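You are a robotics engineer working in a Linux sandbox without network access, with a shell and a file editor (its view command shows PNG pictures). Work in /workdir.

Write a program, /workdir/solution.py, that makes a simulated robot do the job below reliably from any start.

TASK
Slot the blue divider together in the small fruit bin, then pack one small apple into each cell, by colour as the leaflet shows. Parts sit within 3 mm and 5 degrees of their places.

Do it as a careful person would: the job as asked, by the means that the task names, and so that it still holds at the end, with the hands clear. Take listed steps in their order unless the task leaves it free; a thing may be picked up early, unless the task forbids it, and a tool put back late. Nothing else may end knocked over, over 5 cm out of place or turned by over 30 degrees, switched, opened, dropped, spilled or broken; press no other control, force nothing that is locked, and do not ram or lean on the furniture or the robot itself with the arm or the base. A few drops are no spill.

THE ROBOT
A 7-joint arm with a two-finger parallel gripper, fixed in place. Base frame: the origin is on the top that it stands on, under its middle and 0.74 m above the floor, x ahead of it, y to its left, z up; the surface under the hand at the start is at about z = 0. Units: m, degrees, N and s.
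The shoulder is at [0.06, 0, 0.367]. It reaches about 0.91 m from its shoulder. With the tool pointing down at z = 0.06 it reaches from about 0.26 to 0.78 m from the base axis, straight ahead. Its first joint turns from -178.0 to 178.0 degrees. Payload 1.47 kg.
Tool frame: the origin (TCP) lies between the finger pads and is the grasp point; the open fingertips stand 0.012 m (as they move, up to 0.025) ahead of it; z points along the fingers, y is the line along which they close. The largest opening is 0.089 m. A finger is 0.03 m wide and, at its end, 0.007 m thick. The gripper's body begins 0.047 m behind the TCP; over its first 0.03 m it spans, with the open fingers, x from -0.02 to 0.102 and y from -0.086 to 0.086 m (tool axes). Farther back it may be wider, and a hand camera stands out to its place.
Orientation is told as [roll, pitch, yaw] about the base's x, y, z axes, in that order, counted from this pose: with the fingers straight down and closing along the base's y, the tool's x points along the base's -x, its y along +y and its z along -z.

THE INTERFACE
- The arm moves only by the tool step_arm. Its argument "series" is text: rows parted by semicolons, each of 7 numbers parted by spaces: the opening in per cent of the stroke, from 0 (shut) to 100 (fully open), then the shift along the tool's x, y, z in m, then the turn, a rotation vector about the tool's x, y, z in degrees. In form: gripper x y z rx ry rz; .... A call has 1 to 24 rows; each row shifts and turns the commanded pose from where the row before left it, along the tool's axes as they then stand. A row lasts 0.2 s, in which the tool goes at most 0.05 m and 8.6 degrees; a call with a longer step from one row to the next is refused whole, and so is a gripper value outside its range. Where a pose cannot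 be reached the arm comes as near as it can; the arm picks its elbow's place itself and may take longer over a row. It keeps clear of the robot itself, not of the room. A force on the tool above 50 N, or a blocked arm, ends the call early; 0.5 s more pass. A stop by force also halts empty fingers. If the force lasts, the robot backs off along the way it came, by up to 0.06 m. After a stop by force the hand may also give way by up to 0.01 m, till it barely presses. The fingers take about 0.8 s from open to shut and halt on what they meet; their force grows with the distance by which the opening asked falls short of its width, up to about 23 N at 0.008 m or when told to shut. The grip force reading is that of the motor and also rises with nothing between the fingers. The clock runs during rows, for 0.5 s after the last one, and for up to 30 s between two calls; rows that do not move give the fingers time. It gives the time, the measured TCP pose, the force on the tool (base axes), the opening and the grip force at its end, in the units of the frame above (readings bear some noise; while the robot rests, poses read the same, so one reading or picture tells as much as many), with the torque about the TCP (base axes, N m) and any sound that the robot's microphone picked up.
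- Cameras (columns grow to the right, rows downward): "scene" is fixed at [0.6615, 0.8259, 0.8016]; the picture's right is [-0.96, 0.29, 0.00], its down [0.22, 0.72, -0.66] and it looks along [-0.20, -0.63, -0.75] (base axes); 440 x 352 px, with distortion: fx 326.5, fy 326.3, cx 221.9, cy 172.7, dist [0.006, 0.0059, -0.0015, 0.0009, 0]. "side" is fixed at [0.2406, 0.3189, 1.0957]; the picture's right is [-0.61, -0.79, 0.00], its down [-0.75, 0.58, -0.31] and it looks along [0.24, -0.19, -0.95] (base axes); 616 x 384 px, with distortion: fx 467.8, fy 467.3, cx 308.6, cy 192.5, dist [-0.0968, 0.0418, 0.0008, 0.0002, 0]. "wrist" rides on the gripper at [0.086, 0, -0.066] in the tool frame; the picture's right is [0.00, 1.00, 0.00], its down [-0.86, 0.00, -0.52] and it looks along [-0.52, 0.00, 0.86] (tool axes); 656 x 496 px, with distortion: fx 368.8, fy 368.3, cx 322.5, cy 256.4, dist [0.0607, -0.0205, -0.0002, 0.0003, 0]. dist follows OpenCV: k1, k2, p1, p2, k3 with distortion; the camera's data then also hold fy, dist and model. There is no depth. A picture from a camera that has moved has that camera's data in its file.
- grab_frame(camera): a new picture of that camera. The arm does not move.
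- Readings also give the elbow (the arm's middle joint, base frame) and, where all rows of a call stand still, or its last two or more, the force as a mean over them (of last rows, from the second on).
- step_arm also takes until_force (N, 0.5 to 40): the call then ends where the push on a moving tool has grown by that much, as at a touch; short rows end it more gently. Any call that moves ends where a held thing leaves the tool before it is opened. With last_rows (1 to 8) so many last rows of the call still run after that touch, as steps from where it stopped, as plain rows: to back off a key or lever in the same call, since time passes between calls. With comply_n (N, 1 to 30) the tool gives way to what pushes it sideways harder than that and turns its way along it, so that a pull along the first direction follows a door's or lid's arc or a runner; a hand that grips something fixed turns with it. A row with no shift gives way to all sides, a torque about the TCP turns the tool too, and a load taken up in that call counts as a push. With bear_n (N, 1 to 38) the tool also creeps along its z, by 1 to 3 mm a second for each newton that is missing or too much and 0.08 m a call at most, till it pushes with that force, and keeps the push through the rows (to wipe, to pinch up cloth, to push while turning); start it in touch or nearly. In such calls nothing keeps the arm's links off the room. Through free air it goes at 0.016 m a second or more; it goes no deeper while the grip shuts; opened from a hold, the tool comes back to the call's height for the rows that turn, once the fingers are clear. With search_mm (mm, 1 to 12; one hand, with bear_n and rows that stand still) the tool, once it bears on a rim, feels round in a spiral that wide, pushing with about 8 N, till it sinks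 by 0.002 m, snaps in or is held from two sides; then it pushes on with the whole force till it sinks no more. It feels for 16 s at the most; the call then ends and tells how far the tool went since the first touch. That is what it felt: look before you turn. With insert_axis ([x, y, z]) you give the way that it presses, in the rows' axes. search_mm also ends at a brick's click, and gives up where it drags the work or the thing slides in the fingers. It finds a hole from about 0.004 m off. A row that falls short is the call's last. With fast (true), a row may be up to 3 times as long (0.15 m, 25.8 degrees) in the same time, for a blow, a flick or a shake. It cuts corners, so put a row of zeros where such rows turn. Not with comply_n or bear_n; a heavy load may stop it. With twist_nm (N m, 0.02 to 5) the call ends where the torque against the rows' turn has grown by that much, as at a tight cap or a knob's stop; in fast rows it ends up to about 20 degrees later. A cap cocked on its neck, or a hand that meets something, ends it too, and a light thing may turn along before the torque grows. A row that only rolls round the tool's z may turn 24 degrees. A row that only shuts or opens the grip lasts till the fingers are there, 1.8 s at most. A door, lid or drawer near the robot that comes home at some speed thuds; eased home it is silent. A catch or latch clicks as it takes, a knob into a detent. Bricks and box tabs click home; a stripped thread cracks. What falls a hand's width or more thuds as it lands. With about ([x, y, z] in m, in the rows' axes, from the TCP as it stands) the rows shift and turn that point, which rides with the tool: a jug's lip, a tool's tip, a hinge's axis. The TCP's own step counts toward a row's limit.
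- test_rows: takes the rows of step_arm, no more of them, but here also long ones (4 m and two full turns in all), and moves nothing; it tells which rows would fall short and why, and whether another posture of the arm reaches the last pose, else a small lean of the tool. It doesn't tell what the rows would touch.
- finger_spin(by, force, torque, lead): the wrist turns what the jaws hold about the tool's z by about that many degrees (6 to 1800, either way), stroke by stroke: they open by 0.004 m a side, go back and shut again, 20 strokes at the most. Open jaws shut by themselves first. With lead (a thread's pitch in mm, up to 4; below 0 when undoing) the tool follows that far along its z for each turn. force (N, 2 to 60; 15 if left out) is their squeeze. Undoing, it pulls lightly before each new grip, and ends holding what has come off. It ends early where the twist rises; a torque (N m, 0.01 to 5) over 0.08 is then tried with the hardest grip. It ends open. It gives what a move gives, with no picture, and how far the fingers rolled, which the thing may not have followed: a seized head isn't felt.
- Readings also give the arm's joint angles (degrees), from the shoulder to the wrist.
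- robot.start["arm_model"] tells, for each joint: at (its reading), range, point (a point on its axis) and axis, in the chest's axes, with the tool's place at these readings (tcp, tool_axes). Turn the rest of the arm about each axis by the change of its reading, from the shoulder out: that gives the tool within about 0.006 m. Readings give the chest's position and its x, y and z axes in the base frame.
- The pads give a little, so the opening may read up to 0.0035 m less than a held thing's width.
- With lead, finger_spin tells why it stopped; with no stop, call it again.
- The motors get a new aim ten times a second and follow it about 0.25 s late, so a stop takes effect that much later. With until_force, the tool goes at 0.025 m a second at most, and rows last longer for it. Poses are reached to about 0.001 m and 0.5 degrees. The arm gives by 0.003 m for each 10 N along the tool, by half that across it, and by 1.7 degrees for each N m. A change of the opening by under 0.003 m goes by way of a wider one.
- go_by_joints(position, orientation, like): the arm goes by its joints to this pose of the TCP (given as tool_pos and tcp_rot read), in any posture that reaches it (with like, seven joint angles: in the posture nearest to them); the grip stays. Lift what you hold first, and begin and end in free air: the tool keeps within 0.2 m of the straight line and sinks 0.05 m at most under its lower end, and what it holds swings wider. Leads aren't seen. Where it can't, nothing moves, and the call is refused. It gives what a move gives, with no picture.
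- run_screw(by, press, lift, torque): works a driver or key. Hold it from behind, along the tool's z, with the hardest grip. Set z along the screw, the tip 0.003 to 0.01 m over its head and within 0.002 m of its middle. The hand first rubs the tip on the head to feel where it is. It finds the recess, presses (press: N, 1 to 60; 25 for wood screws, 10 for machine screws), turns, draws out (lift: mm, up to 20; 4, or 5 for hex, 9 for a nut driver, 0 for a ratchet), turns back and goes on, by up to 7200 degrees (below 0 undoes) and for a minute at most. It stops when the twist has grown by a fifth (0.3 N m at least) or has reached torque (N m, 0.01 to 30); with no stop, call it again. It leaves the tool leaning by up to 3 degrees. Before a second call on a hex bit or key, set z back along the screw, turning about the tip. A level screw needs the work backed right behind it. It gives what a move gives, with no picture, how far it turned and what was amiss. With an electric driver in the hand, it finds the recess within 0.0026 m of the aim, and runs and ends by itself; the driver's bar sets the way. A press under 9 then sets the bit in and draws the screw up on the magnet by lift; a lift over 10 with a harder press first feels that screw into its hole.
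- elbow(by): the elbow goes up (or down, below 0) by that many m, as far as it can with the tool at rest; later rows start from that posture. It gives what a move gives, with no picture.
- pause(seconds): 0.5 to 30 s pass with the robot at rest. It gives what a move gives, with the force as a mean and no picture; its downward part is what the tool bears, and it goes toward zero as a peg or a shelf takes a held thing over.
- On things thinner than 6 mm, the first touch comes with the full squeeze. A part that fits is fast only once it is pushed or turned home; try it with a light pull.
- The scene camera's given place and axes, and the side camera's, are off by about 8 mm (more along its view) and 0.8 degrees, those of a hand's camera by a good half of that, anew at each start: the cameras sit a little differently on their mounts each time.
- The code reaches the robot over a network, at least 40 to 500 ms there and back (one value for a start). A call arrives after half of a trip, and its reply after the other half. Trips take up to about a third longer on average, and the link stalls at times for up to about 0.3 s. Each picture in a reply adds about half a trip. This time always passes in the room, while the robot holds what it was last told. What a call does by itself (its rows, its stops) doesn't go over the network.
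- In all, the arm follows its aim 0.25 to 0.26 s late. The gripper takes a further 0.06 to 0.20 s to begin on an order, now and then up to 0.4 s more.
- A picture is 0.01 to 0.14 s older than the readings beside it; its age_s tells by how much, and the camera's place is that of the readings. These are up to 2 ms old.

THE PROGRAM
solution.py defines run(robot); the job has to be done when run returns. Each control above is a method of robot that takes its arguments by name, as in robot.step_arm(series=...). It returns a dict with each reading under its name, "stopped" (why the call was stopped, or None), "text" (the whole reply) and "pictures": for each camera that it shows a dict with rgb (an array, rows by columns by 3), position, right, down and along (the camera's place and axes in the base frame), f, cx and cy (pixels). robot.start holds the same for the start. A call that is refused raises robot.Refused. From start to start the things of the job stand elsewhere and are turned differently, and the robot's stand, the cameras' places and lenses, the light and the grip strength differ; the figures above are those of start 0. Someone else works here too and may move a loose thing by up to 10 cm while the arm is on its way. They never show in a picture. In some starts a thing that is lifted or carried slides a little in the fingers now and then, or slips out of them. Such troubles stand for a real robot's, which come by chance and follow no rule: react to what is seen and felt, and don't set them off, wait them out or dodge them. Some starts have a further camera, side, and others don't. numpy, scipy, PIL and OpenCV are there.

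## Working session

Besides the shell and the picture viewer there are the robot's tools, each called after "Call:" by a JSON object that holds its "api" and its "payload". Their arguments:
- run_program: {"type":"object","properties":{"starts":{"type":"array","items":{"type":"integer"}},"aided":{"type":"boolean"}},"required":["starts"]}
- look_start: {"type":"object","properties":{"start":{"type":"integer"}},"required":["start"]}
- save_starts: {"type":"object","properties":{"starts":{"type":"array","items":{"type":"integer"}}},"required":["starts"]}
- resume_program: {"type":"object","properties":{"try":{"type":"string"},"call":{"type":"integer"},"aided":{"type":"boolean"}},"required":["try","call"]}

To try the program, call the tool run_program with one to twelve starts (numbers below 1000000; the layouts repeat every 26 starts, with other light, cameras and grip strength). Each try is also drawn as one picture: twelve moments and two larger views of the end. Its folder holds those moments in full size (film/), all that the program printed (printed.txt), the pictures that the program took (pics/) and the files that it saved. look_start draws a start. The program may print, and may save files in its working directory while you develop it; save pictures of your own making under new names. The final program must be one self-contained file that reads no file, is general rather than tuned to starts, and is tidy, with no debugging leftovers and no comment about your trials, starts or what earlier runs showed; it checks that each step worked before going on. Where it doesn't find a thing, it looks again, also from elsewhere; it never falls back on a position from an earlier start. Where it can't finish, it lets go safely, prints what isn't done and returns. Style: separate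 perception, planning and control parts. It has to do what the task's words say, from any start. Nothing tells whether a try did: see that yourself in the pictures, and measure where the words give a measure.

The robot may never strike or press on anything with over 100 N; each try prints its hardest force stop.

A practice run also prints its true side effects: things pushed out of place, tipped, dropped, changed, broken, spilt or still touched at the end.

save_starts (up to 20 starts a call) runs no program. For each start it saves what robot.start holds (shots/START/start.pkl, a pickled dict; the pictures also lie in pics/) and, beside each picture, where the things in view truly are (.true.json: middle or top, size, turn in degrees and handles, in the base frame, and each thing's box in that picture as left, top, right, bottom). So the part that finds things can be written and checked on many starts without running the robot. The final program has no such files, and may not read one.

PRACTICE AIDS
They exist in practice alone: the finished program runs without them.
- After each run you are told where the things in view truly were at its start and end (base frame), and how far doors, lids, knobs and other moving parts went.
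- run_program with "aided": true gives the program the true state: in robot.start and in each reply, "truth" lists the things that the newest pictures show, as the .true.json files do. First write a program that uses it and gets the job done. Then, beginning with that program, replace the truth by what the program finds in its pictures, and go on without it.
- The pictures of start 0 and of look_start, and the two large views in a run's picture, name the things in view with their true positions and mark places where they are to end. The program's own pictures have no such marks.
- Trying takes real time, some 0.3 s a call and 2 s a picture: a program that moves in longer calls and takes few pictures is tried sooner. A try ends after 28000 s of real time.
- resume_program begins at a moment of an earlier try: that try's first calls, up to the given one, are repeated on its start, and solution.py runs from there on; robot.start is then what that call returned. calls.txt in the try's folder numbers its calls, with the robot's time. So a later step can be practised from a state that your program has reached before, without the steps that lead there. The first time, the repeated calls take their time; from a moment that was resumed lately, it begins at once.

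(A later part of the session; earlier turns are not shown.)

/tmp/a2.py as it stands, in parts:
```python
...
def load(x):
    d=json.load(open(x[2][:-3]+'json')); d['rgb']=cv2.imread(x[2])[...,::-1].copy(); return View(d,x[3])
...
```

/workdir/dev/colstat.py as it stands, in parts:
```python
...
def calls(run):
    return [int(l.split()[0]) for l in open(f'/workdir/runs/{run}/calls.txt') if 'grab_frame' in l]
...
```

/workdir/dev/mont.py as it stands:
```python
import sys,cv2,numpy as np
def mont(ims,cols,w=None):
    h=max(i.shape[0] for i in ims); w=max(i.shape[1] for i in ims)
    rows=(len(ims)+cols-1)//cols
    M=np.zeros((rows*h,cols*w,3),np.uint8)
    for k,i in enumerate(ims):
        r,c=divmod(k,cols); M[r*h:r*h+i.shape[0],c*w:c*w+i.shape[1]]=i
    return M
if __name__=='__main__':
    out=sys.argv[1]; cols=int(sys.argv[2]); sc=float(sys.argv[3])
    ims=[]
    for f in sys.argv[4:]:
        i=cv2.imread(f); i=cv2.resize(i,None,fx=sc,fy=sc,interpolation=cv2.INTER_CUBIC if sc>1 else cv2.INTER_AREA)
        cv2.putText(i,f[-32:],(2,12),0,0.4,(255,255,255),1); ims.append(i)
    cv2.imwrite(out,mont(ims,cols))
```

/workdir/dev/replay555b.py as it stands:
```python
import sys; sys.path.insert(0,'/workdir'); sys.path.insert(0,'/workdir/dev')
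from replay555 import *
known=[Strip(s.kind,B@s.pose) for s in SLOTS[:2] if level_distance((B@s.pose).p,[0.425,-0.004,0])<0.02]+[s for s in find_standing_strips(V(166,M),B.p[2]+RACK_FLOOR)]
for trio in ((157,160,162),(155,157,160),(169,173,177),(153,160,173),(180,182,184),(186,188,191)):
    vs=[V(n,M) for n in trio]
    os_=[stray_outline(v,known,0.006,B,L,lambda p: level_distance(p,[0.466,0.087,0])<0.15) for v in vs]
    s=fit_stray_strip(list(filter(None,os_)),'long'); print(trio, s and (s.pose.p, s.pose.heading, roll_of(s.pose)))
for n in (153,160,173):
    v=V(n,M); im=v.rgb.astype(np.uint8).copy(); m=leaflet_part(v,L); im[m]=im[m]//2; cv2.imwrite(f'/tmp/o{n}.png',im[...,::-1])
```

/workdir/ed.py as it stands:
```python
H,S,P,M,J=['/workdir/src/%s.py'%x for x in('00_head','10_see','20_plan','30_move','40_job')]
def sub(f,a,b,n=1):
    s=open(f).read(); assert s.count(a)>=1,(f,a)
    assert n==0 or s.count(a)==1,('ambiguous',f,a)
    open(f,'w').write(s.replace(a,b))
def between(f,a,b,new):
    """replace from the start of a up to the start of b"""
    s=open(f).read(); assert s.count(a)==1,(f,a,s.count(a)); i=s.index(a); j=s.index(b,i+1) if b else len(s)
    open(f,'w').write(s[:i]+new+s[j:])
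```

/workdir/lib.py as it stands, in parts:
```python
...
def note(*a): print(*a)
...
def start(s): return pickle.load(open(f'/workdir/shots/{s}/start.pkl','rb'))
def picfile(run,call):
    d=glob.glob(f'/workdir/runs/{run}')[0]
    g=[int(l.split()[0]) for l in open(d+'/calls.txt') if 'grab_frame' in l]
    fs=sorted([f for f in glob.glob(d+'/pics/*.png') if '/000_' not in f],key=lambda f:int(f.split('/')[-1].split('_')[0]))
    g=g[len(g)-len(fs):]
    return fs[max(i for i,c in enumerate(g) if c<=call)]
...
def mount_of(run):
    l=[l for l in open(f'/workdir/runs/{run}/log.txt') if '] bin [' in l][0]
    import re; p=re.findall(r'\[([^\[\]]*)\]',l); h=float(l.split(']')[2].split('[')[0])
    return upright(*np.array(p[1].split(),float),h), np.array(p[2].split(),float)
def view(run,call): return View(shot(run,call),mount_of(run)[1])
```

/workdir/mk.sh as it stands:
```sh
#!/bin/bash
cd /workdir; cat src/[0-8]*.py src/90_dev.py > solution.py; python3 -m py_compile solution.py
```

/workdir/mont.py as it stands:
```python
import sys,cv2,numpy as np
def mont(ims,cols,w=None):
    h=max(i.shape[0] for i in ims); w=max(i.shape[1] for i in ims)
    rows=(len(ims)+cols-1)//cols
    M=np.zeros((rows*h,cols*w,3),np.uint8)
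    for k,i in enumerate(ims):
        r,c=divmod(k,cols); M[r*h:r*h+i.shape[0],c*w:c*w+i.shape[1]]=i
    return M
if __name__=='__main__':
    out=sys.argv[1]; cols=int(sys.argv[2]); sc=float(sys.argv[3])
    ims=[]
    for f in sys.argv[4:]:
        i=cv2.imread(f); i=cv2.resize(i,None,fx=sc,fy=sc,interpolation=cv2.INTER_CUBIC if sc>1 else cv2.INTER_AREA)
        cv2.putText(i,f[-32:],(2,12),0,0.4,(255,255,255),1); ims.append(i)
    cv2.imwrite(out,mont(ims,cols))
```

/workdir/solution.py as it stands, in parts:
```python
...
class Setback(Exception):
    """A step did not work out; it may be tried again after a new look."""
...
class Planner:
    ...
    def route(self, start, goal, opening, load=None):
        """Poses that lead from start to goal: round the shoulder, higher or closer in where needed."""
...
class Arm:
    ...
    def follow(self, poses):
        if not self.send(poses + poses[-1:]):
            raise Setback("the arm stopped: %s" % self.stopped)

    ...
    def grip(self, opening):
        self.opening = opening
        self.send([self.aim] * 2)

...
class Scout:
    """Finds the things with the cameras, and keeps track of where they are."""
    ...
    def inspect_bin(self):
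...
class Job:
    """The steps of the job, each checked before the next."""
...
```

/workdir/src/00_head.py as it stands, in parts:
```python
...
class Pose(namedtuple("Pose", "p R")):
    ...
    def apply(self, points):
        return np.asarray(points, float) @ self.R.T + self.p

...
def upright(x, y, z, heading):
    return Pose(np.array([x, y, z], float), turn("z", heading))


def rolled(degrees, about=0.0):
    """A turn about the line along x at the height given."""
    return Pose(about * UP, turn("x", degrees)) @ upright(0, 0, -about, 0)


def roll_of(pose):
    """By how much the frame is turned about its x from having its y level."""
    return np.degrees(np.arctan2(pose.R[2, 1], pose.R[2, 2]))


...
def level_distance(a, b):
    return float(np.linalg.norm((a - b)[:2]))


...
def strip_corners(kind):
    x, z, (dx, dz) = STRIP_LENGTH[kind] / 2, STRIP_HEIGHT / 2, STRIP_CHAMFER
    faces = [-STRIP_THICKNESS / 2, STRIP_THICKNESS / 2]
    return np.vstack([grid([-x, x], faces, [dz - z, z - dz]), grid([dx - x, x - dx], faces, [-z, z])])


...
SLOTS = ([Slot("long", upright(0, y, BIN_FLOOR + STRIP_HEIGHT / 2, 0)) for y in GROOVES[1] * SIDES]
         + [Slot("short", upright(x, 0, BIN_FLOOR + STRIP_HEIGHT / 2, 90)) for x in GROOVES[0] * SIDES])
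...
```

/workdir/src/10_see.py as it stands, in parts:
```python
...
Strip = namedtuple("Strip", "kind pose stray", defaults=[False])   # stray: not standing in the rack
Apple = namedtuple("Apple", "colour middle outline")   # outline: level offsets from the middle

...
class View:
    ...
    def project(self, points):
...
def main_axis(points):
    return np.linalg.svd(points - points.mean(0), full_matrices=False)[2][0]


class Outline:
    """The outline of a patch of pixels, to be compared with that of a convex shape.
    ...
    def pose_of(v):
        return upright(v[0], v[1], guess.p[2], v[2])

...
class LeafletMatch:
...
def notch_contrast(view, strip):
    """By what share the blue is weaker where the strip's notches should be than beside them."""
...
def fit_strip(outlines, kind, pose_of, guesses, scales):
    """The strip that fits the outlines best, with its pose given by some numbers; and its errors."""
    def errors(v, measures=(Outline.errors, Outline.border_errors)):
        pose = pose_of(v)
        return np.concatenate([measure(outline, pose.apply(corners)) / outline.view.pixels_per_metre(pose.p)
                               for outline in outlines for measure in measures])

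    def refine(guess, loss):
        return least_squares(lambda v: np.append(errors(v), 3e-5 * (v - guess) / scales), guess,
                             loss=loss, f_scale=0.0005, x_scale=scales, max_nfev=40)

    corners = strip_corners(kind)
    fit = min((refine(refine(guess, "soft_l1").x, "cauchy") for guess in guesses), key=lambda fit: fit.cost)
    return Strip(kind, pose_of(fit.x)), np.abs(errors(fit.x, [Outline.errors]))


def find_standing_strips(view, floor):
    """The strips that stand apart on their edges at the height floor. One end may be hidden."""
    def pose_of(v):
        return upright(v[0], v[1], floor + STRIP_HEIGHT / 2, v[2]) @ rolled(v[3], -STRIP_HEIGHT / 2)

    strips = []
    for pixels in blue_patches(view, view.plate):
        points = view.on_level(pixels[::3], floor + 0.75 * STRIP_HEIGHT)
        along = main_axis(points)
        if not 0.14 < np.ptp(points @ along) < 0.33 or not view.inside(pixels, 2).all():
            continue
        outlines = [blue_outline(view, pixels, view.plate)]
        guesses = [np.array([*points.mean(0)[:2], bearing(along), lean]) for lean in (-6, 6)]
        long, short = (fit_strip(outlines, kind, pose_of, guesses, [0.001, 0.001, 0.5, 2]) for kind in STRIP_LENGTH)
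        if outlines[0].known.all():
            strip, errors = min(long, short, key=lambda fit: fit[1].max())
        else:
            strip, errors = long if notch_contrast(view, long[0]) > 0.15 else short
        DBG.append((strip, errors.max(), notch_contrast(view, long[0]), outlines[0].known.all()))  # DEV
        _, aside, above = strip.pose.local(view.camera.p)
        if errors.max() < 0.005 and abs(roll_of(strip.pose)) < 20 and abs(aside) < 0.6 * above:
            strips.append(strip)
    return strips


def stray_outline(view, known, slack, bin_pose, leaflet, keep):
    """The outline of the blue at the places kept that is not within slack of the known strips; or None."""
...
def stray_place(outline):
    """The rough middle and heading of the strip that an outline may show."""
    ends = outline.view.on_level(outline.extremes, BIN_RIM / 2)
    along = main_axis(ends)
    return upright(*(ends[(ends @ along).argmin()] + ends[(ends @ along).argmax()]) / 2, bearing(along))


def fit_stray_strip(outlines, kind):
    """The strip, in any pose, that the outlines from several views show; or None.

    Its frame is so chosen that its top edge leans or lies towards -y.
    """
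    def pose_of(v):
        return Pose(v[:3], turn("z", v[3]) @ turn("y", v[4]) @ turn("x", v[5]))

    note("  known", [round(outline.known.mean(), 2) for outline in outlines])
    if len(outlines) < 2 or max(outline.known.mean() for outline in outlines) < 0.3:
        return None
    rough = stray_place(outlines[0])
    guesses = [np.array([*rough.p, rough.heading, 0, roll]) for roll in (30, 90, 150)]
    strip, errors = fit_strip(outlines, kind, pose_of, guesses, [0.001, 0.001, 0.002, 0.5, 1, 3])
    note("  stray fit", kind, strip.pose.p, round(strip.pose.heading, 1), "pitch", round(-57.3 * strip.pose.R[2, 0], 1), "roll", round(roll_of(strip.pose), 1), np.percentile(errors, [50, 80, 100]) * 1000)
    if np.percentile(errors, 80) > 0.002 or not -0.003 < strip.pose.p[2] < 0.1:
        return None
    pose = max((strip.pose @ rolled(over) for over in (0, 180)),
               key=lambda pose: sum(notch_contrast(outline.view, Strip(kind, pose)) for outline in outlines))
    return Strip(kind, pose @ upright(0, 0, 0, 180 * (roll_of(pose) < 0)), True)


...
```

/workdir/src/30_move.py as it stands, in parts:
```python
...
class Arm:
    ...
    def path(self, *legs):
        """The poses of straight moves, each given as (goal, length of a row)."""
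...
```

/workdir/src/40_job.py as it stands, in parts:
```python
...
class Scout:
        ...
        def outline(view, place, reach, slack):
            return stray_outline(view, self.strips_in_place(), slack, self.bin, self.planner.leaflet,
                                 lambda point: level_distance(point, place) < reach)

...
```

View /tmp/m.png

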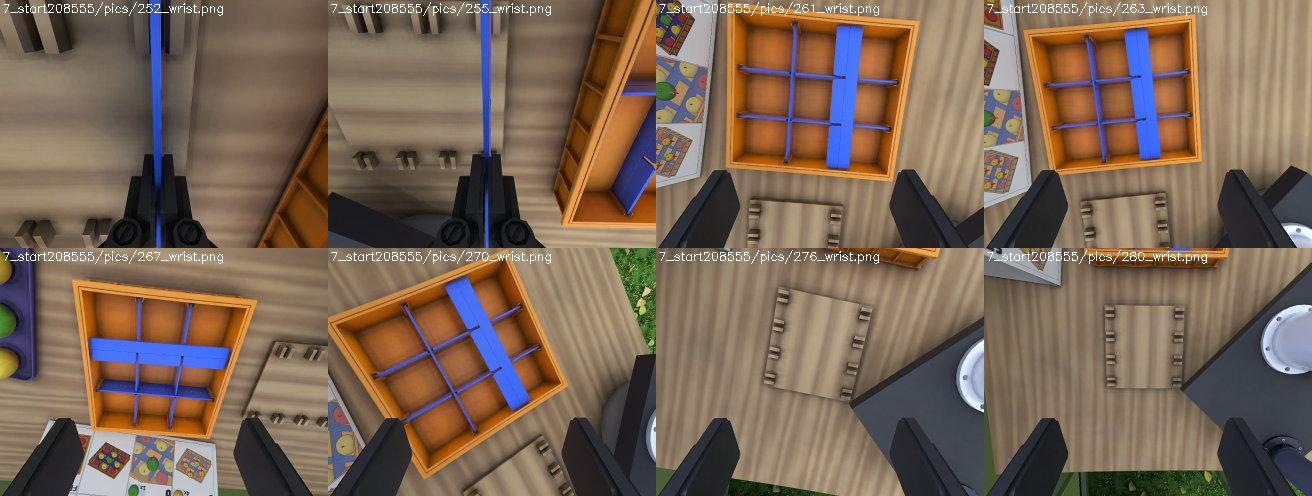

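```bash
cd /workdir && python3 - <<'EOF'
from ed import *
sub(S,'''    """The strip that fits the outlines best, with its pose given by some numbers; and its errors."""
    def errors(v, measures=(Outline.errors, Outline.border_errors)):
''','''    """The strip that fits the outlines best, with its pose given by some numbers; and its two kinds of error."""
    def errors(v, measures=(Outline.errors, Outline.border_errors)):
''')
sub(S,'''    return Strip(kind, pose_of(fit.x)), np.abs(errors(fit.x, [Outline.errors]))
''','''    return StripFit(Strip(kind, pose_of(fit.x)),
                    np.abs(errors(fit.x, [Outline.errors])), np.abs(errors(fit.x, [Outline.border_errors])))
''')
sub(S,'''Apple = namedtuple(''','''StripFit = namedtuple("StripFit", "strip errors border_errors")
Apple = namedtuple(''')
sub(S,'''            strip, errors = min(long, short, key=lambda fit: fit[1].max())
        else:
            strip, errors = long if notch_contrast(view, long[0]) > 0.15 else short
''','''            strip, errors, _ = min(long, short, key=lambda fit: fit.errors.max())
        else:
            strip, errors, _ = long if notch_contrast(view, long.strip) > 0.15 else short
''')
between(S,'''    note("  known", [round''','''    pose = max((strip.pose @ rolled(over)''','''    note("  known", [round(float(outline.known.mean()), 2) for outline in outlines])
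    if len(outlines) < 2:
        return None
    rough = stray_place(outlines[0])
    guesses = [np.array([*rough.p, rough.heading, 0, roll]) for roll in (30, 90, 150)]
    strip, errors, border_errors = fit_strip(outlines, kind, pose_of, guesses, [0.001, 0.001, 0.002, 0.5, 1, 3])
    note("  stray fit", kind, strip.pose.p, round(strip.pose.heading, 1), "pitch", round(-57.3 * strip.pose.R[2, 0], 1), "roll", round(roll_of(strip.pose), 1), np.percentile(errors, [50, 80, 100]) * 1000, np.percentile(border_errors, [50, 80]) * 1000, [round(seen_share(outline, strip), 2) for outline in outlines])
    placed_lengthwise = any(outline.known.mean() > 0.3 or seen_share(outline, strip) > 0.85 for outline in outlines)
    matched = np.percentile(errors, 80) < 0.002 and np.median(border_errors) < 0.002
    if not (placed_lengthwise and matched and -0.003 < strip.pose.p[2] < 0.1):
        return None
''')
sub(S,'''def fit_stray_strip(outlines, kind):''','''def seen_share(outline, strip):
    """The share of the strip's length that the outline spans."""
    corners = outline.view.project(strip.pose.apply(strip_corners(strip.kind)))
    along = main_axis(corners)
    return float(np.ptp(outline.extremes @ along) / np.ptp(corners @ along))


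def fit_stray_strip(outlines, kind):''')
EOF
cat > dev/replay555c.py <<'EOF'
import sys; sys.path.insert(0,'/workdir')
from lib import *
R='047_start208555'
B,M=mount_of(R); L=upright(0.6143,0.0705,0,-52.7)
known=[Strip(s.kind,B@s.pose) for s in SLOTS[:3]]
for trio in ((227,229,231),(249,253,257)):
    vs=[view(R,n) for n in trio]
    os_=[stray_outline(v,known,0.006,B,L,lambda p: level_distance(p,[0.42,-0.063,0])<0.15) for v in vs]
    s=fit_stray_strip(list(filter(None,os_)),'short'); print(trio, s and (s.pose.p, s.pose.heading, roll_of(s.pose)))
EOF
python3 dev/replay555c.py; python3 dev/replay555b.py | grep "stray fit" | cut -c1-170; sed -n 344,470p src/20_plan.py
```

```text
  known [0.0, 0.15, 0.06]
  stray fit short [ 0.4206 -0.0628  0.0479] -45.3 pitch 0.1 roll 89.7 [0.     0.2644 0.9091] [0.1172 0.2391] [1.0, 1.0, 1.0]
(227, 229, 231) (array([ 0.4206, -0.0628,  0.0479]), np.float64(-45.27870843705788), np.float64(89.6724608051304))
  known [0.0, 0.01, 0.0]
  stray fit short [ 0.4204 -0.0627  0.048 ] -45.3 pitch 0.0 roll 89.5 [0.     0.1794 1.0948] [0.0911 0.2113] [1.0, 1.0, 1.0]
(249, 253, 257) (array([ 0.4204, -0.0627,  0.048 ]), np.float64(-45.265458621310295), np.float64(89.47547403315602))
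  stray fit long [0.4664 0.0874 0.0575] -2.1 pitch 0.0 roll 90.6 [0.012  0.2171 0.6549] [0.1327 0.2316] [1.0, 0.96, 1.0]
  stray fit long [0.4665 0.0874 0.0577] -2.1 pitch -0.0 roll 89.5 [0.     0.2034 0.8014] [0.0664 0.1346] [1.0, 1.0, 0.96]
  stray fit long [0.4663 0.0875 0.0575] -2.1 pitch -0.0 roll 90.3 [0.     0.2017 0.6935] [0.1681 0.2822] [0.99, 0.93, 0.93]
  stray fit long [0.466  0.0878 0.0566] -2.1 pitch 0.1 roll 89.3 [0.     0.1589 0.4776] [0.0722 0.1267] [0.93, 0.97, 0.93]
  stray fit long [0.4663 0.0874 0.0575] -2.2 pitch -0.1 roll 89.2 [0.     0.2384 0.6448] [0.074 0.185] [0.31, 0.96, 0.88]
  stray fit long [0.4661 0.0874 0.0578] -2.1 pitch -0.3 roll 91.2 [0.0132 0.2079 0.679 ] [0.1647 0.2889] [0.98, 0.97, 1.0]
    def past_plate(self, points, margin, bends):
        """The first of the bends with which a thing's way up keeps its points off the plate; or None."""
        return next((bend for bend in bends
                     if box_distance(points + polyline(way_up(bend))[:, None], PLATE).min() > margin), None)

    def times_tried(self, pose):
        """How many of the grasps so far were like this one."""
        return sum(level_distance(pose.p, other.p) < 0.02 and np.trace(pose.R.T @ other.R) > 2.92
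                   for other in self.tried)

    def option(self, cost, grasp):
        """The grasp as an option to choose from; it costs more each time that it has been tried."""
        return cost + 3 * self.times_tried(grasp.pose), grasp.poses, grasp

    def slide_past_plate(self, strip):
        """The shift along itself that a strip needs before it can go up past the plate."""
        slides = [by * side * strip.pose.R[:, 0] + min(by, 0.005) * UP
                  for by in np.arange(0, 0.13, 0.005) for side in SIDES]
        bend = self.past_plate(strip.pose.apply(strip_face(strip.kind)), 0.006, slides)
        if bend is None:
            raise OutOfReach("the strip is under the plate")
        return bend

    def strip_grasp(self, strip, target):
        """How to take a strip from the rack so that it can be put at the target.

        To reach far, the tool leans along the strip or grips a long one off its middle. It leans
        across the strip only where that is not enough.
        """
        bend, options = self.slide_past_plate(strip), []
        hinge = strip.pose.apply([0, 0, STRIP_HEIGHT / 2]) - STRIP_GRIP_DEPTH * UP
        offsets = (0, -0.025, 0.025, -0.047, 0.047) if strip.kind == "long" else (0,)
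        for offset, along in itertools.product(offsets, range(-36, 37, 6)):
            in_hand = strip_hold(offset, along)
            if not between_posts(in_hand) or not self.can(self.strip_placing, in_hand, strip.kind, target):
                continue
            for half_turn, across in itertools.product((0, 180), range(-40, 41, 2)):
                leaning = upright(*hinge, strip.pose.heading + half_turn) @ rolled(across)
                pose = leaning @ upright(0, 0, STRIP_GRIP_DEPTH - STRIP_HEIGHT / 2, 0) @ in_hand.inverse()
                if across * (pose.R[:2, 1] @ (hinge[:2] - SHOULDER)) < 0:
                    continue
                grasp = Grasp(pose, in_hand, STRIP_OPENING, bend)
                cost = 4 * abs(across) + abs(along) + 500 * abs(offset) + 0.02 * abs(wrist_turn(pose))
                options.append(self.option(cost, grasp))
        return self.cheapest("take the strip", options, STRIP_OPENING, floor=RACK_FLOOR + STRIP_HEIGHT)

    def scoop_grasp(self, strip, target, clutter):
        """How to take a stray strip by its top edge.

        One finger goes under that edge, and rolls the strip up about the other edge as it closes.
        """
        roll, bend, options = roll_of(strip.pose), self.slide_past_plate(strip), []
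        for offset in (0, -0.02, 0.02, -0.06, 0.06) if strip.kind == "long" else (0,):
            in_hand = strip_hold(offset)
            if not self.can(self.strip_placing, in_hand, strip.kind, target):
                continue
            for half_turn, rise in itertools.product((0, 180), range(0, 46, 5)):
                pose = strip.pose @ rolled(-rise, -STRIP_HEIGHT / 2) @ upright(0, 0, 0, half_turn) @ in_hand.inverse()
                grasp = Grasp(pose, in_hand, 0.016 + 2 * STRIP_HEIGHT * np.sin(np.radians(rise)), bend)
                room = hand_room([pose, grasp.near], grasp.opening, clutter) if roll - rise < 56 else 0.0
                if room > 0.002:
                    cost = 0.1 * rise + 100 * abs(offset) + 0.01 * abs(wrist_turn(pose)) - 1000 * min(room, 0.008)
                    options.append(self.option(cost, grasp))
        return self.cheapest("take the strip by its top edge", options, APPLE_OPENING, floor=0.02)

    def edge_grasp(self, strip, clutter):
        """How to take a stray strip from above, between its two long edges."""
        level, bend, options = strip.pose @ rolled(-roll_of(strip.pose)), self.slide_past_plate(strip), []
        corners = strip.pose.apply(strip_corners(strip.kind))
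        offsets = np.linspace(-1, 1, 13) * (STRIP_LENGTH[strip.kind] / 2 - 0.02)
        for offset, half_turn, across, along in itertools.product(offsets, (0, 180), range(-30, 31, 5), (0, -20, 20)):
            hand = level @ upright(offset, 0, 0, half_turn) @ Pose(np.zeros(3), turn("x", across) @ TOOL_DOWN)
            _, wide, deep = hand.local(corners).max(0)
            opening = 2 * wide + 0.009
            tip = hand @ upright(0, 0, deep - STRIP_THICKNESS, 0) @ Pose(np.zeros(3), turn("y", along))
            clear = tip @ upright(0, 0, -fingertip(opening) - 0.015 * abs(np.sin(np.radians(along))), 0)
            pose = clear @ upright(0, 0, 0.008, 0)
            grasp = Grasp(pose, pose.inverse() @ strip.pose, opening, bend)
            below = hand_room([clear], opening, clutter)
            beside = hand_room([clear @ upright(0, 0, -0.01, 0), grasp.near], opening, clutter) if below > 0 else 0.0
            if beside > 0.002:
                cost = (0.1 * abs(across) + 0.3 * abs(along) + 40 * abs(offset) + 0.01 * abs(wrist_turn(pose))
                        - 3000 * min(below, 0.003) - 1500 * min(beside, 0.007))
                options.append(self.option(cost / 2, grasp))
        return self.cheapest("take the strip by its edges", options, CELL_OPENING, floor=0.02)

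    def freeing_shift(self, strip, clutter):
        """A short way to drag a stray strip, past no obstacle, to where it can be taken by its edges."""
        def obstacles(shift):
            along, over, across = strip.pose.shifted(shift).local(clutter).T
            return np.sum((over > STRIP_THICKNESS) & (np.abs(along) < STRIP_LENGTH[strip.kind] / 2)
                          & (np.abs(across) < STRIP_HEIGHT / 2))

        for length, way in itertools.product((0.04, 0.02), range(0, 360, 90)):
            shift = length * turn("z", strip.pose.heading + way)[:, 0]
            if max(map(obstacles, polyline([shift]))) > obstacles(0):
                continue
            with contextlib.suppress(OutOfReach):
                hand = self.dragging(strip.pose.p, shift)
                if hand_room([hand, hand.shifted(shift)], 0.0, clutter) > 0:
                    self.edge_grasp(strip._replace(pose=strip.pose.shifted(0.8 * shift)), clutter)
                    return shift
        raise OutOfReach("no way to get at the strip was found")

    def corner_placing(self, strip, in_hand, bin_pose, target, clutter):
        """The tool's pose that lays the held stray strip over a corner of the bin, ready to be scooped up."""
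        options, roll = [], roll_of(strip.pose)
        corners = strip_corners(strip.kind)
        for chord in corner_chords(bin_pose):
            held, flat = (chord.shifted(-rolled(by).apply(corners)[:, 2].min() * UP) @ rolled(by) for by in (roll, 90))
            pose = held @ in_hand.inverse()
            over_rim = clutter[clutter[:, 2] > chord.p[2] + 0.001]
            room = box_distance(flat.local(over_rim), (corners.min(0), corners.max(0)))
            if self.can(self.scoop_grasp, Strip(strip.kind, flat), target, clutter):
                cost = 0.01 * abs(wrist_turn(pose)) - 300 * room.min(initial=0.02)
                options.append((cost, [pose, pose.shifted(0.11 * UP)], pose))
        return self.cheapest("lay the strip down", options, CELL_OPENING, in_hand.apply(strip_face(strip.kind)))

    def strip_placing(self, in_hand, kind, *targets):
        """The tool's pose that puts the held strip at one of the targets, either way round."""
        poses = [target @ upright(0, 0, 0, half_turn) @ in_hand.inverse()
                 for target in targets for half_turn in (0, 180)]
        options = [(abs(wrist_turn(pose)), [pose, pose.shifted(0.11 * UP)], pose) for pose in poses]
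        return self.cheapest("set the strip down", options, STRIP_OPENING, in_hand.apply(strip_corners(kind)))

    def pressing(self, edge):
        """The tool's pose with the shut fingertips on a frame's origin, across its x."""
```

```bash
cd /workdir && cat > dev/drop4.py <<'EOF'

# ---- dev harness: let go of each slot's strip once on purpose, to practise the recovery; no apples ----
_plan = {"done": set()}
_travel = Scout.travel
_take = Job.take_racked_strip


def _take_racked(self, strip, slot):
    _take(self, strip, slot)
    n = len(self.scout.filled_slots)
    if n not in _plan["done"]:
        _plan["done"].add(n); _plan["armed"] = _plan["shares"][n]


def _drop_travel(self, goal):
    if self.load and _plan.get("armed"):
        share, _plan["armed"] = _plan["armed"], False
        poses = self.planner.route(self.arm.aim, goal, round(self.arm.width, 3), self.load.points)
        self.arm.follow(poses[:max(1, int(round(share * len(poses))))])
        note("!! DROP at", self.arm.pose.p, "share", round(share, 2), "slot", len(self.filled_slots))
        self.arm.grip(self.arm.width + 0.012)
        self.arm.grip(0)
        raise Setback("dropped")
    _travel(self, goal)


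Scout.travel, Job.take_racked_strip = _drop_travel, _take_racked
Job.pack_apples = lambda self, plan, order: self.scout.inspect_bin()
_run2 = run


def run(robot):
    rng = np.random.default_rng(int(abs(robot.start["pictures"]["scene"]["position"][0]) * 1e6) + 1)
    _plan["shares"] = rng.uniform(0.15, 1.0, 4)
    _run2(robot)
EOF
./mk.sh && cat dev/drop4.py >> solution.py && python3 -m py_compile solution.py
```

```text
(no output)
```

Call:
{"api": "run_program", "payload": {"starts": [260000,260003,260006,260009,260012,260015,260018,260021], "aided": true}}

```text
start 260000: the program ran to its end; ended at 553 s after 355 calls; force stops 0; side effects: none; picture: runs/048_start260000/film.png
truly, at the start (base frame, m): small fruit bin middle [0.56, 0.144, 0.028], turned -45.0 degrees; long divider strip middle [0.739, 0.461, 0.03], turned -53.0 degrees; short divider strip middle [0.696, 0.428, 0.03], turned -53.0 degrees; long divider strip middle [0.653, 0.395, 0.03], turned -53.0 degrees; short divider strip middle [0.61, 0.363, 0.03], turned -53.0 degrees; small apple middle [0.25, -0.051, 0.03], turned 71.0 degrees; small apple middle [0.226, -0.128, 0.029], turned 138.0 degrees; small apple middle [0.201, -0.203, 0.029], turned -155.0 degrees; small apple middle [0.327, -0.076, 0.029], turned -88.0 degrees; small apple middle [0.301, -0.152, 0.03], turned -21.0 degrees; small apple middle [0.275, -0.229, 0.029], turned 46.0 degrees; small apple middle [0.402, -0.103, 0.03], turned 113.0 degrees; small apple middle [0.378, -0.179, 0.029], turned -180.0 degrees; small apple middle [0.352, -0.254, 0.03], turned -113.0 degrees; apple tray middle [0.301, -0.153, 0.007], turned -109.0 degrees; packing leaflet middle [0.696, -0.165, 0.133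], turned -137.0 degrees
truly, at the end (base frame, m): small fruit bin middle [0.57, 0.17, 0.028], turned -45.0 degrees; long divider strip middle [0.542, 0.143, 0.025], turned -46.0 degrees; short divider strip middle [0.539, 0.202, 0.025], turned 45.0 degrees; long divider strip middle [0.597, 0.198, 0.025], turned -46.0 degrees; short divider strip middle [0.601, 0.138, 0.025], turned 45.0 degrees; small apple middle [0.25, -0.051, 0.03], turned 71.0 degrees; small apple middle [0.226, -0.128, 0.029], turned 138.0 degrees; small apple middle [0.201, -0.203, 0.029], turned -155.0 degrees; small apple middle [0.327, -0.076, 0.029], turned -88.0 degrees; small apple middle [0.301, -0.152, 0.03], turned -21.0 degrees; small apple middle [0.275, -0.229, 0.029], turned 46.0 degrees; small apple middle [0.402, -0.103, 0.03], turned 113.0 degrees; small apple middle [0.378, -0.179, 0.029], turned -180.0 degrees; small apple middle [0.352, -0.254, 0.03], turned -113.0 degrees
Looking again, because dropped.
Looking again, because dropped.
Looking again, because dropped.
Looking again, because dropped.
The divider is in and the apples are packed.

start 260003: the program ran to its end; ended at 624 s after 423 calls; force stops 0; side effects: none; picture: runs/048_start260003/film.png
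truly, at the start (base frame, m): small fruit bin middle [0.383, -0.275, 0.028], turned 179.0 degrees; long divider strip middle [0.757, -0.124, 0.03], turned -68.0 degrees; short divider strip middle [0.707, -0.144, 0.03], turned -68.0 degrees; long divider strip middle [0.657, -0.164, 0.03], turned -68.0 degrees; short divider strip middle [0.607, -0.185, 0.03], turned -68.0 degrees; small apple middle [0.112, -0.209, 0.03], turned 6.0 degrees; small apple middle [0.032, -0.219, 0.029], turned 73.0 degrees; small apple middle [-0.047, -0.228, 0.029], turned 140.0 degrees; small apple middle [0.121, -0.288, 0.029], turned -153.0 degrees; small apple middle [0.042, -0.297, 0.03], turned -86.0 degrees; small apple middle [-0.039, -0.306, 0.029], turned -19.0 degrees; small apple middle [0.129, -0.368, 0.03], turned 48.0 degrees; small apple middle [0.05, -0.378, 0.029], turned 115.0 degrees; small apple middle [-0.029, -0.386, 0.03], turned -178.0 degrees; packing leaflet middle [0.331, -0.564, 0.133], turned -179.0 degrees; apple tray middle [0.041, -0.297, 0.007], turned -174.0 degrees
truly, at the end (base frame, m): small fruit bin middle [0.386, -0.275, 0.028], turned 179.0 degrees; long divider strip middle [0.385, -0.314, 0.025], turned -1.0 degrees; short divider strip middle [0.342, -0.274, 0.025], turned -91.0 degrees; long divider strip middle [0.386, -0.236, 0.025], turned -1.0 degrees; short divider strip middle [0.429, -0.275, 0.025], turned -91.0 degrees; small apple middle [0.112, -0.209, 0.03], turned 6.0 degrees; small apple middle [0.032, -0.219, 0.029], turned 73.0 degrees; small apple middle [-0.047, -0.228, 0.029], turned 140.0 degrees; small apple middle [0.121, -0.288, 0.029], turned -153.0 degrees; small apple middle [0.042, -0.297, 0.03], turned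 -86.0 degrees; small apple middle [-0.039, -0.306, 0.029], turned -19.0 degrees; small apple middle [0.129, -0.368, 0.03], turned 48.0 degrees; small apple middle [0.05, -0.378, 0.029], turned 115.0 degrees; small apple middle [-0.029, -0.386, 0.03], turned -178.0 degrees; packing leaflet middle [0.331, -0.564, 0.133], turned -179.0 degrees; apple tray middle [0.041, -0.297, 0.007], turned -174.0 degrees
Looking again, because dropped.
Looking again, because dropped.
Looking again, because dropped.
Looking again, because dropped.
The divider is in and the apples are packed.

start 260006: the program ran to its end; ended at 678 s after 382 calls; force stops 0; side effects: none; picture: runs/048_start260006/film.png
truly, at the start (base frame, m): small fruit bin middle [0.304, -0.15, 0.028], turned -95.0 degrees; long divider strip middle [0.303, 0.253, 0.03], turned -17.0 degrees; short divider strip middle [0.287, 0.202, 0.03], turned -17.0 degrees; long divider strip middle [0.271, 0.15, 0.03], turned -17.0 degrees; short divider strip middle [0.256, 0.098, 0.03], turned -17.0 degrees; small apple middle [0.235, -0.385, 0.03], turned 90.0 degrees; small apple middle [0.236, -0.466, 0.029], turned 157.0 degrees; small apple middle [0.236, -0.545, 0.029], turned -136.0 degrees; small apple middle [0.315, -0.384, 0.029], turned -69.0 degrees; small apple middle [0.315, -0.465, 0.03], turned -2.0 degrees; small apple middle [0.18, -0.643, 0.025], turned -119.0 degrees; small apple middle [0.395, -0.385, 0.03], turned 132.0 degrees; small apple middle [0.396, -0.465, 0.029], turned -161.0 degrees; small apple middle [0.396, -0.544, 0.03], turned -94.0 degrees; packing leaflet middle [0.572, -0.103, 0.133], turned -89.0 degrees; strip rack middle [0.279, 0.176, 0.012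], turned -107.0 degrees
truly, at the end (base frame, m): small fruit bin middle [0.304, -0.15, 0.028], turned -95.0 degrees; long divider strip middle [0.343, -0.153, 0.025], turned -95.0 degrees; short divider strip middle [0.287, 0.202, 0.03], turned -17.0 degrees; long divider strip middle [0.265, -0.147, 0.025], turned -95.0 degrees; short divider strip middle [0.309, 0.017, 0.002], turned -7.0 degrees; small apple middle [0.235, -0.385, 0.03], turned 90.0 degrees; small apple middle [0.236, -0.466, 0.029], turned 157.0 degrees; small apple middle [0.236, -0.545, 0.029], turned -136.0 degrees; small apple middle [0.315, -0.384, 0.029], turned -69.0 degrees; small apple middle [0.315, -0.465, 0.03], turned -2.0 degrees; small apple middle [0.18, -0.643, 0.025], turned -119.0 degrees; small apple middle [0.395, -0.385, 0.03], turned 132.0 degrees; small apple middle [0.396, -0.465, 0.029], turned -161.0 degrees; small apple middle [0.396, -0.544, 0.03], turned -94.0 degrees; strip rack middle [0.279, 0.176, 0.012], turned -107.0 degrees; packing leaflet middle [0.572, -0.103, 0.133], turned -89.0 degrees
Looking again, because dropped.
Looking again, because the arm stopped: stopped in row 3: the held thing left the tool; the commanded pose is now the measured one.
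Looking again, because dropped.
Looking again, because dropped.
Looking again, because no way to get at the strip was found.
Looking again, because no way to get at the strip was found.
Looking again, because no way to get at the strip was found.
Looking again, because no way to get at the strip was found.
Looking again, because no way to get at the strip was found.
Looking again, because no way to get at the strip was found.
Looking again, because no way to get at the strip was found.
Looking again, because no way to get at the strip was found.
Looking again, because no way to get at the strip was found.
Stopped, because a short strip could not be set into its grooves. Not done: the divider, packing the apples.

start 260009: the program ran to its end; ended at 345 s after 155 calls; force stops 0; side effects: none; picture: runs/048_start260009/film.png
truly, at the start (base frame, m): small fruit bin middle [0.451, -0.032, 0.028], turned -137.0 degrees; long divider strip middle [0.199, 0.266, 0.03], turned 43.0 degrees; short divider strip middle [0.236, 0.227, 0.03], turned 43.0 degrees; long divider strip middle [0.273, 0.187, 0.03], turned 43.0 degrees; short divider strip middle [0.31, 0.148, 0.03], turned 43.0 degrees; small apple middle [0.517, -0.315, 0.03], turned 121.0 degrees; small apple middle [0.56, -0.384, 0.029], turned -172.0 degrees; small apple middle [0.6, -0.451, 0.029], turned -105.0 degrees; small apple middle [0.585, -0.273, 0.029], turned -38.0 degrees; small apple middle [0.627, -0.342, 0.03], turned 29.0 degrees; small apple middle [0.668, -0.412, 0.029], turned 96.0 degrees; small apple middle [0.655, -0.233, 0.03], turned 163.0 degrees; small apple middle [0.697, -0.301, 0.029], turned -130.0 degrees; small apple middle [0.737, -0.369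, 0.03], turned -63.0 degrees
truly, at the end (base frame, m): small fruit bin middle [0.451, -0.032, 0.028], turned -137.0 degrees; long divider strip middle [0.199, 0.266, 0.03], turned 43.0 degrees; short divider strip middle [0.236, 0.227, 0.03], turned 43.0 degrees; long divider strip middle [0.363, 0.112, 0.002], turned 43.0 degrees; short divider strip middle [0.31, 0.148, 0.03], turned 43.0 degrees; small apple middle [0.517, -0.315, 0.03], turned 121.0 degrees; small apple middle [0.56, -0.384, 0.029], turned -172.0 degrees; small apple middle [0.6, -0.451, 0.029], turned -105.0 degrees; small apple middle [0.585, -0.273, 0.029], turned -38.0 degrees; small apple middle [0.627, -0.342, 0.03], turned 29.0 degrees; small apple middle [0.668, -0.412, 0.029], turned 96.0 degrees; small apple middle [0.655, -0.233, 0.03], turned 163.0 degrees; small apple middle [0.697, -0.301, 0.029], turned -130.0 degrees; small apple middle [0.737, -0.369, 0.03], turned -63.0 degrees; strip rack middle [0.255, 0.207, 0.012], turned -47.0 degrees
Looking again, because dropped.
Looking again, because no way to get at the strip was found.
Looking again, because no way to get at the strip was found.
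Looking again, because no way to get at the strip was found.
Looking again, because no way to get at the strip was found.
Looking again, because no way to get at the strip was found.
Looking again, because no way to get at the strip was found.
Looking again, because no way to get at the strip was found.
Looking again, because no way to get at the strip was found.
Stopped, because a long strip could not be set into its grooves. Not done: the divider, packing the apples.

start 260012: the program ran to its end; ended at 849 s after 521 calls; force stops 0; side effects: none; picture: runs/048_start260012/film.png
truly, at the start (base frame, m): small fruit bin middle [0.289, -0.248, 0.028], turned -103.0 degrees; long divider strip middle [0.355, 0.175, 0.03], turned -7.0 degrees; short divider strip middle [0.348, 0.122, 0.03], turned -7.0 degrees; long divider strip middle [0.341, 0.068, 0.03], turned -7.0 degrees; short divider strip middle [0.335, 0.014, 0.03], turned -7.0 degrees; small apple middle [0.229, -0.525, 0.03], turned 101.0 degrees; small apple middle [0.245, -0.604, 0.029], turned 168.0 degrees; small apple middle [0.26, -0.682, 0.029], turned -125.0 degrees; small apple middle [0.308, -0.51, 0.029], turned -58.0 degrees; small apple middle [0.322, -0.588, 0.03], turned 9.0 degrees; small apple middle [0.337, -0.668, 0.029], turned 76.0 degrees; small apple middle [0.387, -0.496, 0.03], turned 143.0 degrees; small apple middle [0.403, -0.574, 0.029], turned -150.0 degrees; small apple middle [0.417, -0.652, 0.03], turned -83.0 degrees; packing leaflet middle [0.595, -0.186, 0.133], turned -85.0 degrees; strip rack middle [0.345, 0.095, 0.012], turned -97.0 degrees
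truly, at the end (base frame, m): small fruit bin middle [0.289, -0.248, 0.028], turned -103.0 degrees; long divider strip middle [0.326, -0.257, 0.025], turned -103.0 degrees; short divider strip middle [0.348, -0.071, 0.002], turned -9.0 degrees; long divider strip middle [0.251, -0.239, 0.025], turned -103.0 degrees; short divider strip middle [0.299, -0.205, 0.025], turned -13.0 degrees; small apple middle [0.229, -0.525, 0.03], turned 101.0 degrees; small apple middle [0.245, -0.604, 0.029], turned 168.0 degrees; small apple middle [0.26, -0.682, 0.029], turned -125.0 degrees; small apple middle [0.308, -0.51, 0.029], turned -58.0 degrees; small apple middle [0.322, -0.588, 0.03], turned 9.0 degrees; small apple middle [0.337, -0.668, 0.029], turned 76.0 degrees; small apple middle [0.387, -0.496, 0.03], turned 143.0 degrees; small apple middle [0.403, -0.574, 0.029], turned -150.0 degrees; small apple middle [0.417, -0.652, 0.03], turned -83.0 degrees; packing leaflet middle [0.595, -0.186, 0.133], turned -85.0 degrees; strip rack middle [0.345, 0.095, 0.012], turned -97.0 degrees
Looking again, because dropped.
Looking again, because dropped.
Looking again, because dropped.
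Looking again, because dropped.
Looking again, because the fingers met something beside the strip.
Looking again, because the fingers met something beside the strip.
Looking again, because the fingers met something beside the strip.
Looking again, because the fingers met something beside the strip.
Looking again, because the fingers met something beside the strip.
Looking again, because the fingers met something beside the strip.
Looking again, because the fingers met something beside the strip.
Looking again, because the fingers met something beside the strip.
Looking again, because the fingers met something beside the strip.
Stopped, because a short strip could not be set into its grooves. Not done: the divider, packing the apples.

start 260015: the program ran to its end; ended at 520 s after 318 calls; force stops 0; side effects: none; picture: runs/048_start260015/film.png
truly, at the start (base frame, m): small fruit bin middle [0.584, 0.12, 0.028], turned -135.0 degrees; long divider strip middle [0.798, 0.409, 0.03], turned -36.0 degrees; short divider strip middle [0.767, 0.365, 0.03], turned -36.0 degrees; long divider strip middle [0.735, 0.321, 0.03], turned -36.0 degrees; short divider strip middle [0.704, 0.277, 0.03], turned -36.0 degrees; small apple middle [0.312, 0.054, 0.03], turned 54.0 degrees; small apple middle [0.265, -0.012, 0.029], turned 121.0 degrees; small apple middle [0.219, -0.076, 0.029], turned -172.0 degrees; small apple middle [0.377, 0.008, 0.029], turned -105.0 degrees; small apple middle [0.33, -0.057, 0.03], turned -38.0 degrees; small apple middle [0.282, -0.123, 0.029], turned 29.0 degrees; small apple middle [0.441, -0.041, 0.03], turned 96.0 degrees; small apple middle [0.395, -0.106, 0.029], turned 163.0 degrees; small apple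 middle [0.348, -0.169, 0.03], turned -130.0 degrees; apple tray middle [0.33, -0.058, 0.007], turned -126.0 degrees
truly, at the end (base frame, m): small fruit bin middle [0.583, 0.12, 0.028], turned -135.0 degrees; long divider strip middle [0.61, 0.093, 0.025], turned 45.0 degrees; short divider strip middle [0.776, 0.378, 0.03], turned -36.0 degrees; long divider strip middle [0.556, 0.149, 0.025], turned 45.0 degrees; short divider strip middle [0.692, 0.253, 0.007], turned -38.0 degrees; small apple middle [0.312, 0.054, 0.03], turned 54.0 degrees; small apple middle [0.265, -0.012, 0.029], turned 121.0 degrees; small apple middle [0.219, -0.076, 0.029], turned -172.0 degrees; small apple middle [0.377, 0.008, 0.029], turned -105.0 degrees; small apple middle [0.33, -0.057, 0.03], turned -38.0 degrees; small apple middle [0.282, -0.123, 0.029], turned 29.0 degrees; small apple middle [0.441, -0.041, 0.03], turned 96.0 degrees; small apple middle [0.395, -0.106, 0.029], turned 163.0 degrees; small apple middle [0.348, -0.169, 0.03], turned -130.0 degrees; apple tray middle [0.33, -0.058, 0.007], turned -126.0 degrees
Looking again, because dropped.
Looking again, because dropped.
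Looking again, because dropped.
Looking again, because no way to get at the strip was found.
Looking again, because no way to get at the strip was found.
Looking again, because no way to get at the strip was found.
Looking again, because no way to get at the strip was found.
Looking again, because no way to get at the strip was found.
Looking again, because no way to get at the strip was found.
Looking again, because no way to get at the strip was found.
Looking again, because no way to get at the strip was found.
Looking again, because no way to get at the strip was found.
Stopped, because a short strip could not be set into its grooves. Not done: the divider, packing the apples.

start 260018: the program ran to its end; ended at 671 s after 416 calls; force stops 0; side effects: none; picture: runs/048_start260018/film.png
truly, at the start (base frame, m): small fruit bin middle [0.347, 0.318, 0.028], turned -12.0 degrees; long divider strip middle [-0.059, 0.359, 0.03], turned 84.0 degrees; short divider strip middle [-0.005, 0.353, 0.03], turned 84.0 degrees; long divider strip middle [0.048, 0.347, 0.03], turned 84.0 degrees; short divider strip middle [0.102, 0.341, 0.03], turned 84.0 degrees; small apple middle [0.588, 0.235, 0.03], turned 171.0 degrees; small apple middle [0.668, 0.223, 0.029], turned -122.0 degrees; small apple middle [0.746, 0.211, 0.029], turned -55.0 degrees; small apple middle [0.599, 0.314, 0.029], turned 12.0 degrees; small apple middle [0.679, 0.301, 0.03], turned 79.0 degrees; small apple middle [0.759, 0.289, 0.029], turned 146.0 degrees; small apple middle [0.613, 0.393, 0.03], turned -147.0 degrees; small apple middle [0.692, 0.382, 0.029], turned -80.0 degrees; small apple middle [0.77, 0.369, 0.03], turned -13.0 degrees; strip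 rack middle [0.022, 0.35, 0.012], turned -6.0 degrees; packing leaflet middle [0.397, 0.598, 0.133], turned 1.0 degrees
truly, at the end (base frame, m): small fruit bin middle [0.345, 0.318, 0.028], turned -12.0 degrees; long divider strip middle [0.353, 0.357, 0.025], turned 168.0 degrees; short divider strip middle [0.388, 0.31, 0.025], turned 78.0 degrees; long divider strip middle [0.336, 0.28, 0.025], turned -12.0 degrees; short divider strip middle [0.302, 0.327, 0.025], turned 78.0 degrees; small apple middle [0.588, 0.235, 0.03], turned 171.0 degrees; small apple middle [0.668, 0.223, 0.029], turned -122.0 degrees; small apple middle [0.746, 0.211, 0.029], turned -55.0 degrees; small apple middle [0.599, 0.314, 0.029], turned 12.0 degrees; small apple middle [0.679, 0.301, 0.03], turned 79.0 degrees; small apple middle [0.759, 0.289, 0.029], turned 146.0 degrees; small apple middle [0.613, 0.393, 0.03], turned -147.0 degrees; small apple middle [0.692, 0.382, 0.029], turned -80.0 degrees; small apple middle [0.77, 0.369, 0.03], turned -13.0 degrees; packing leaflet middle [0.397, 0.598, 0.133], turned 1.0 degrees; strip rack middle [0.022, 0.35, 0.012], turned -6.0 degrees
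Looking again, because dropped.
Looking again, because dropped.
Looking again, because dropped.
Looking again, because dropped.
The divider is in and the apples are packed.

start 260021: the program ran to its end; ended at 595 s after 340 calls; force stops 0; side effects: none; picture: runs/048_start260021/film.png
truly, at the start (base frame, m): small fruit bin middle [0.504, 0.073, 0.028], turned -135.0 degrees; long divider strip middle [0.765, 0.339, 0.03], turned -25.0 degrees; short divider strip middle [0.742, 0.29, 0.03], turned -25.0 degrees; long divider strip middle [0.72, 0.241, 0.03], turned -25.0 degrees; short divider strip middle [0.697, 0.193, 0.03], turned -25.0 degrees; small apple middle [0.248, -0.08, 0.03], turned 63.0 degrees; small apple middle [0.212, -0.152, 0.029], turned 130.0 degrees; small apple middle [0.176, -0.222, 0.029], turned -163.0 degrees; small apple middle [0.319, -0.116, 0.029], turned -96.0 degrees; small apple middle [0.282, -0.187, 0.03], turned -29.0 degrees; small apple middle [0.245, -0.259, 0.029], turned 38.0 degrees; small apple middle [0.459, -0.168, 0.026], turned -145.0 degrees; small apple middle [0.354, -0.225, 0.029], turned 172.0 degrees; small apple middle [0.317, -0.296, 0.03], turned -121.0 degrees; apple tray middle [0.282, -0.188, 0.007], turned -117.0 degrees
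truly, at the end (base frame, m): small fruit bin middle [0.503, 0.073, 0.028], turned -135.0 degrees; long divider strip middle [0.531, 0.046, 0.025], turned -135.0 degrees; short divider strip middle [0.738, 0.283, 0.03], turned -25.0 degrees; long divider strip middle [0.475, 0.1, 0.025], turned 45.0 degrees; short divider strip middle [0.643, 0.156, 0.012], turned -45.0 degrees; small apple middle [0.248, -0.08, 0.03], turned 63.0 degrees; small apple middle [0.212, -0.152, 0.029], turned 130.0 degrees; small apple middle [0.176, -0.222, 0.029], turned -163.0 degrees; small apple middle [0.319, -0.116, 0.029], turned -96.0 degrees; small apple middle [0.282, -0.187, 0.03], turned -29.0 degrees; small apple middle [0.245, -0.259, 0.029], turned 38.0 degrees; small apple middle [0.459, -0.168, 0.026], turned -145.0 degrees; small apple middle [0.354, -0.225, 0.029], turned 172.0 degrees; small apple middle [0.317, -0.296, 0.03], turned -121.0 degrees
Looking again, because dropped.
Looking again, because dropped.
Looking again, because dropped.
Looking again, because no way to get at the strip was found.
Looking again, because no way to get at the strip was found.
Looking again, because no way to get at the strip was found.
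Looking again, because no way to get at the strip was found.
Looking again, because no way to get at the strip was found.
Looking again, because no way to get at the strip was found.
Looking again, because no way to get at the strip was found.
Looking again, because no way to get at the strip was found.
Looking again, because no way to get at the strip was found.
Stopped, because a short strip could not be set into its grooves. Not done: the divider, packing the apples.
```

```bash
cd /workdir && for s in 260006 260009 260012 260015 260021; do L=runs/048_start$s/log.txt; echo == $s; grep -E "DROP|stray fit|touched|DRAG" $L | tail -3 | cut -c1-140; done; grep "bin moved" runs/048_start260000/log.txt | cut -c1-70 | awk '{print}' | head -20; python3 - <<'EOF'
from lib import *
import subprocess,re
fs=[]
for s in (260006,260009,260012,260015,260021):
    R=f'048_start{s}'
    c=int([l for l in open(f'runs/{R}/log.txt') if 'stray fit' in l][-1][1:].split()[0])
    g=[int(l.split()[0]) for l in open(f'runs/{R}/calls.txt') if 'grab_frame' in l and int(l.split()[0])<=c]
    fs+= [picfile(R,g[-3])]
subprocess.run(['python3','mont.py','/tmp/m.png','3','0.7']+fs)
EOF
```

```text
== 260006
[353 612s]   stray fit short [0.3096 0.0167 0.0017] -6.9 pitch -0.1 roll 88.9 [0.1437 0.3971 1.1063] [0.1407 0.2287] [1.0, 0.98, 1.0]
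[364 634s]   stray fit short [0.3096 0.0167 0.0019] -6.9 pitch -0.2 roll 89.9 [0.1458 0.3494 0.9158] [0.1239 0.2463] [1.0, 1.0, 1.0]
[379 664s]   stray fit short [0.3098 0.0165 0.0018] -6.9 pitch -0.1 roll 90.0 [0.1786 0.3678 0.9349] [0.125  0.2668] [1.0, 0.98, 1.0]
== 260009
[130 268s]   stray fit long [0.363  0.1121 0.0016] 43.2 pitch 0.0 roll 87.9 [0.2535 0.4669 0.9859] [0.1648 0.2824] [1.0, 1.0, 1.0]
[141 298s]   stray fit long [0.3632 0.1122 0.002 ] 43.2 pitch 0.0 roll 89.1 [0.2139 0.4159 1.0064] [0.1468 0.2468] [1.0, 1.0, 1.0]
[152 327s]   stray fit long [0.363  0.1122 0.0018] 43.2 pitch -0.0 roll 88.4 [0.2114 0.4629 0.8199] [0.1314 0.2595] [1.0, 1.0, 1.0]
== 260012
[495 807s] touched [  0.459   -0.7638 -11.4328  -0.0978   0.1045  -0.0059]
[510 830s]   stray fit short [ 0.3481 -0.0707  0.0018] 171.4 pitch 0.0 roll 88.5 [0.2121 0.3883 1.1461] [0.1154 0.2761] [1.0, 1.0, 1.0]
[516 843s] touched [ -0.7277  -0.8557 -12.4103  -0.0274   0.0713  -0.1988]
== 260015
[293 479s]   stray fit short [0.6914 0.2534 0.007 ] 141.7 pitch -0.1 roll 73.0 [0.2413 0.4663 1.983 ] [0.1821 0.3814] [1.0, 1.0, 1.0]
[304 495s]   stray fit short [0.6915 0.2533 0.0069] 141.7 pitch -0.0 roll 73.0 [0.2625 0.5152 2.052 ] [0.2018 0.3586] [1.0, 1.0, 1.0]
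[315 511s]   stray fit short [0.6913 0.2533 0.0068] 141.7 pitch -0.1 roll 72.9 [0.2448 0.5378 2.1287] [0.2255 0.5099] [1.0, 1.0, 1.0]
== 260021
[315 551s]   stray fit short [0.6431 0.1554 0.0114] 135.2 pitch 0.1 roll 57.8 [0.2715 0.6213 1.4318] [0.1566 0.586 ] [1.0, 1.0, 1.0]
[326 568s]   stray fit short [0.6429 0.1556 0.0119] 135.2 pitch 0.2 roll 57.4 [0.2797 0.4645 1.1706] [0.1415 0.3924] [1.0, 1.0, 1.0]
[337 585s]   stray fit short [0.6429 0.1553 0.0113] 135.2 pitch 0.1 roll 57.9 [0.2654 0.5548 1.4756] [0.1812 0.423 ] [1.0, 1.0, 1.0]
[31 47s] bin moved [ 0.0255 -0.0703  0.    ] -0.02
[47 70s] bin moved [0.0564 0.0419 0.    ] 0.02
[71 111s] bin moved [-0.2495 -0.0681  0.    ] -0.04
[112 178s] bin moved [ 12.7925 -25.4197   0.    ] -0.44
[124 196s] bin moved [ 0.0612 -0.0905  0.    ] 0.01
[172 266s] bin moved [-0.566  -0.1207  0.    ] -0.03
[194 303s] bin moved [-0.0064  0.0364  0.    ] 0.02
[225 355s] bin moved [0.1656 0.1008 0.    ] 0.01
[277 430s] bin moved [ 0.021  -0.0125  0.    ] -0.03
[298 467s] bin moved [ 0.2411 -0.0863  0.    ] 0.03
[348 541s] bin moved [-0.1079 -0.0484  0.    ] -0.01
[353 551s] bin moved [-0.0353 -0.1905  0.    ] 0.01
```

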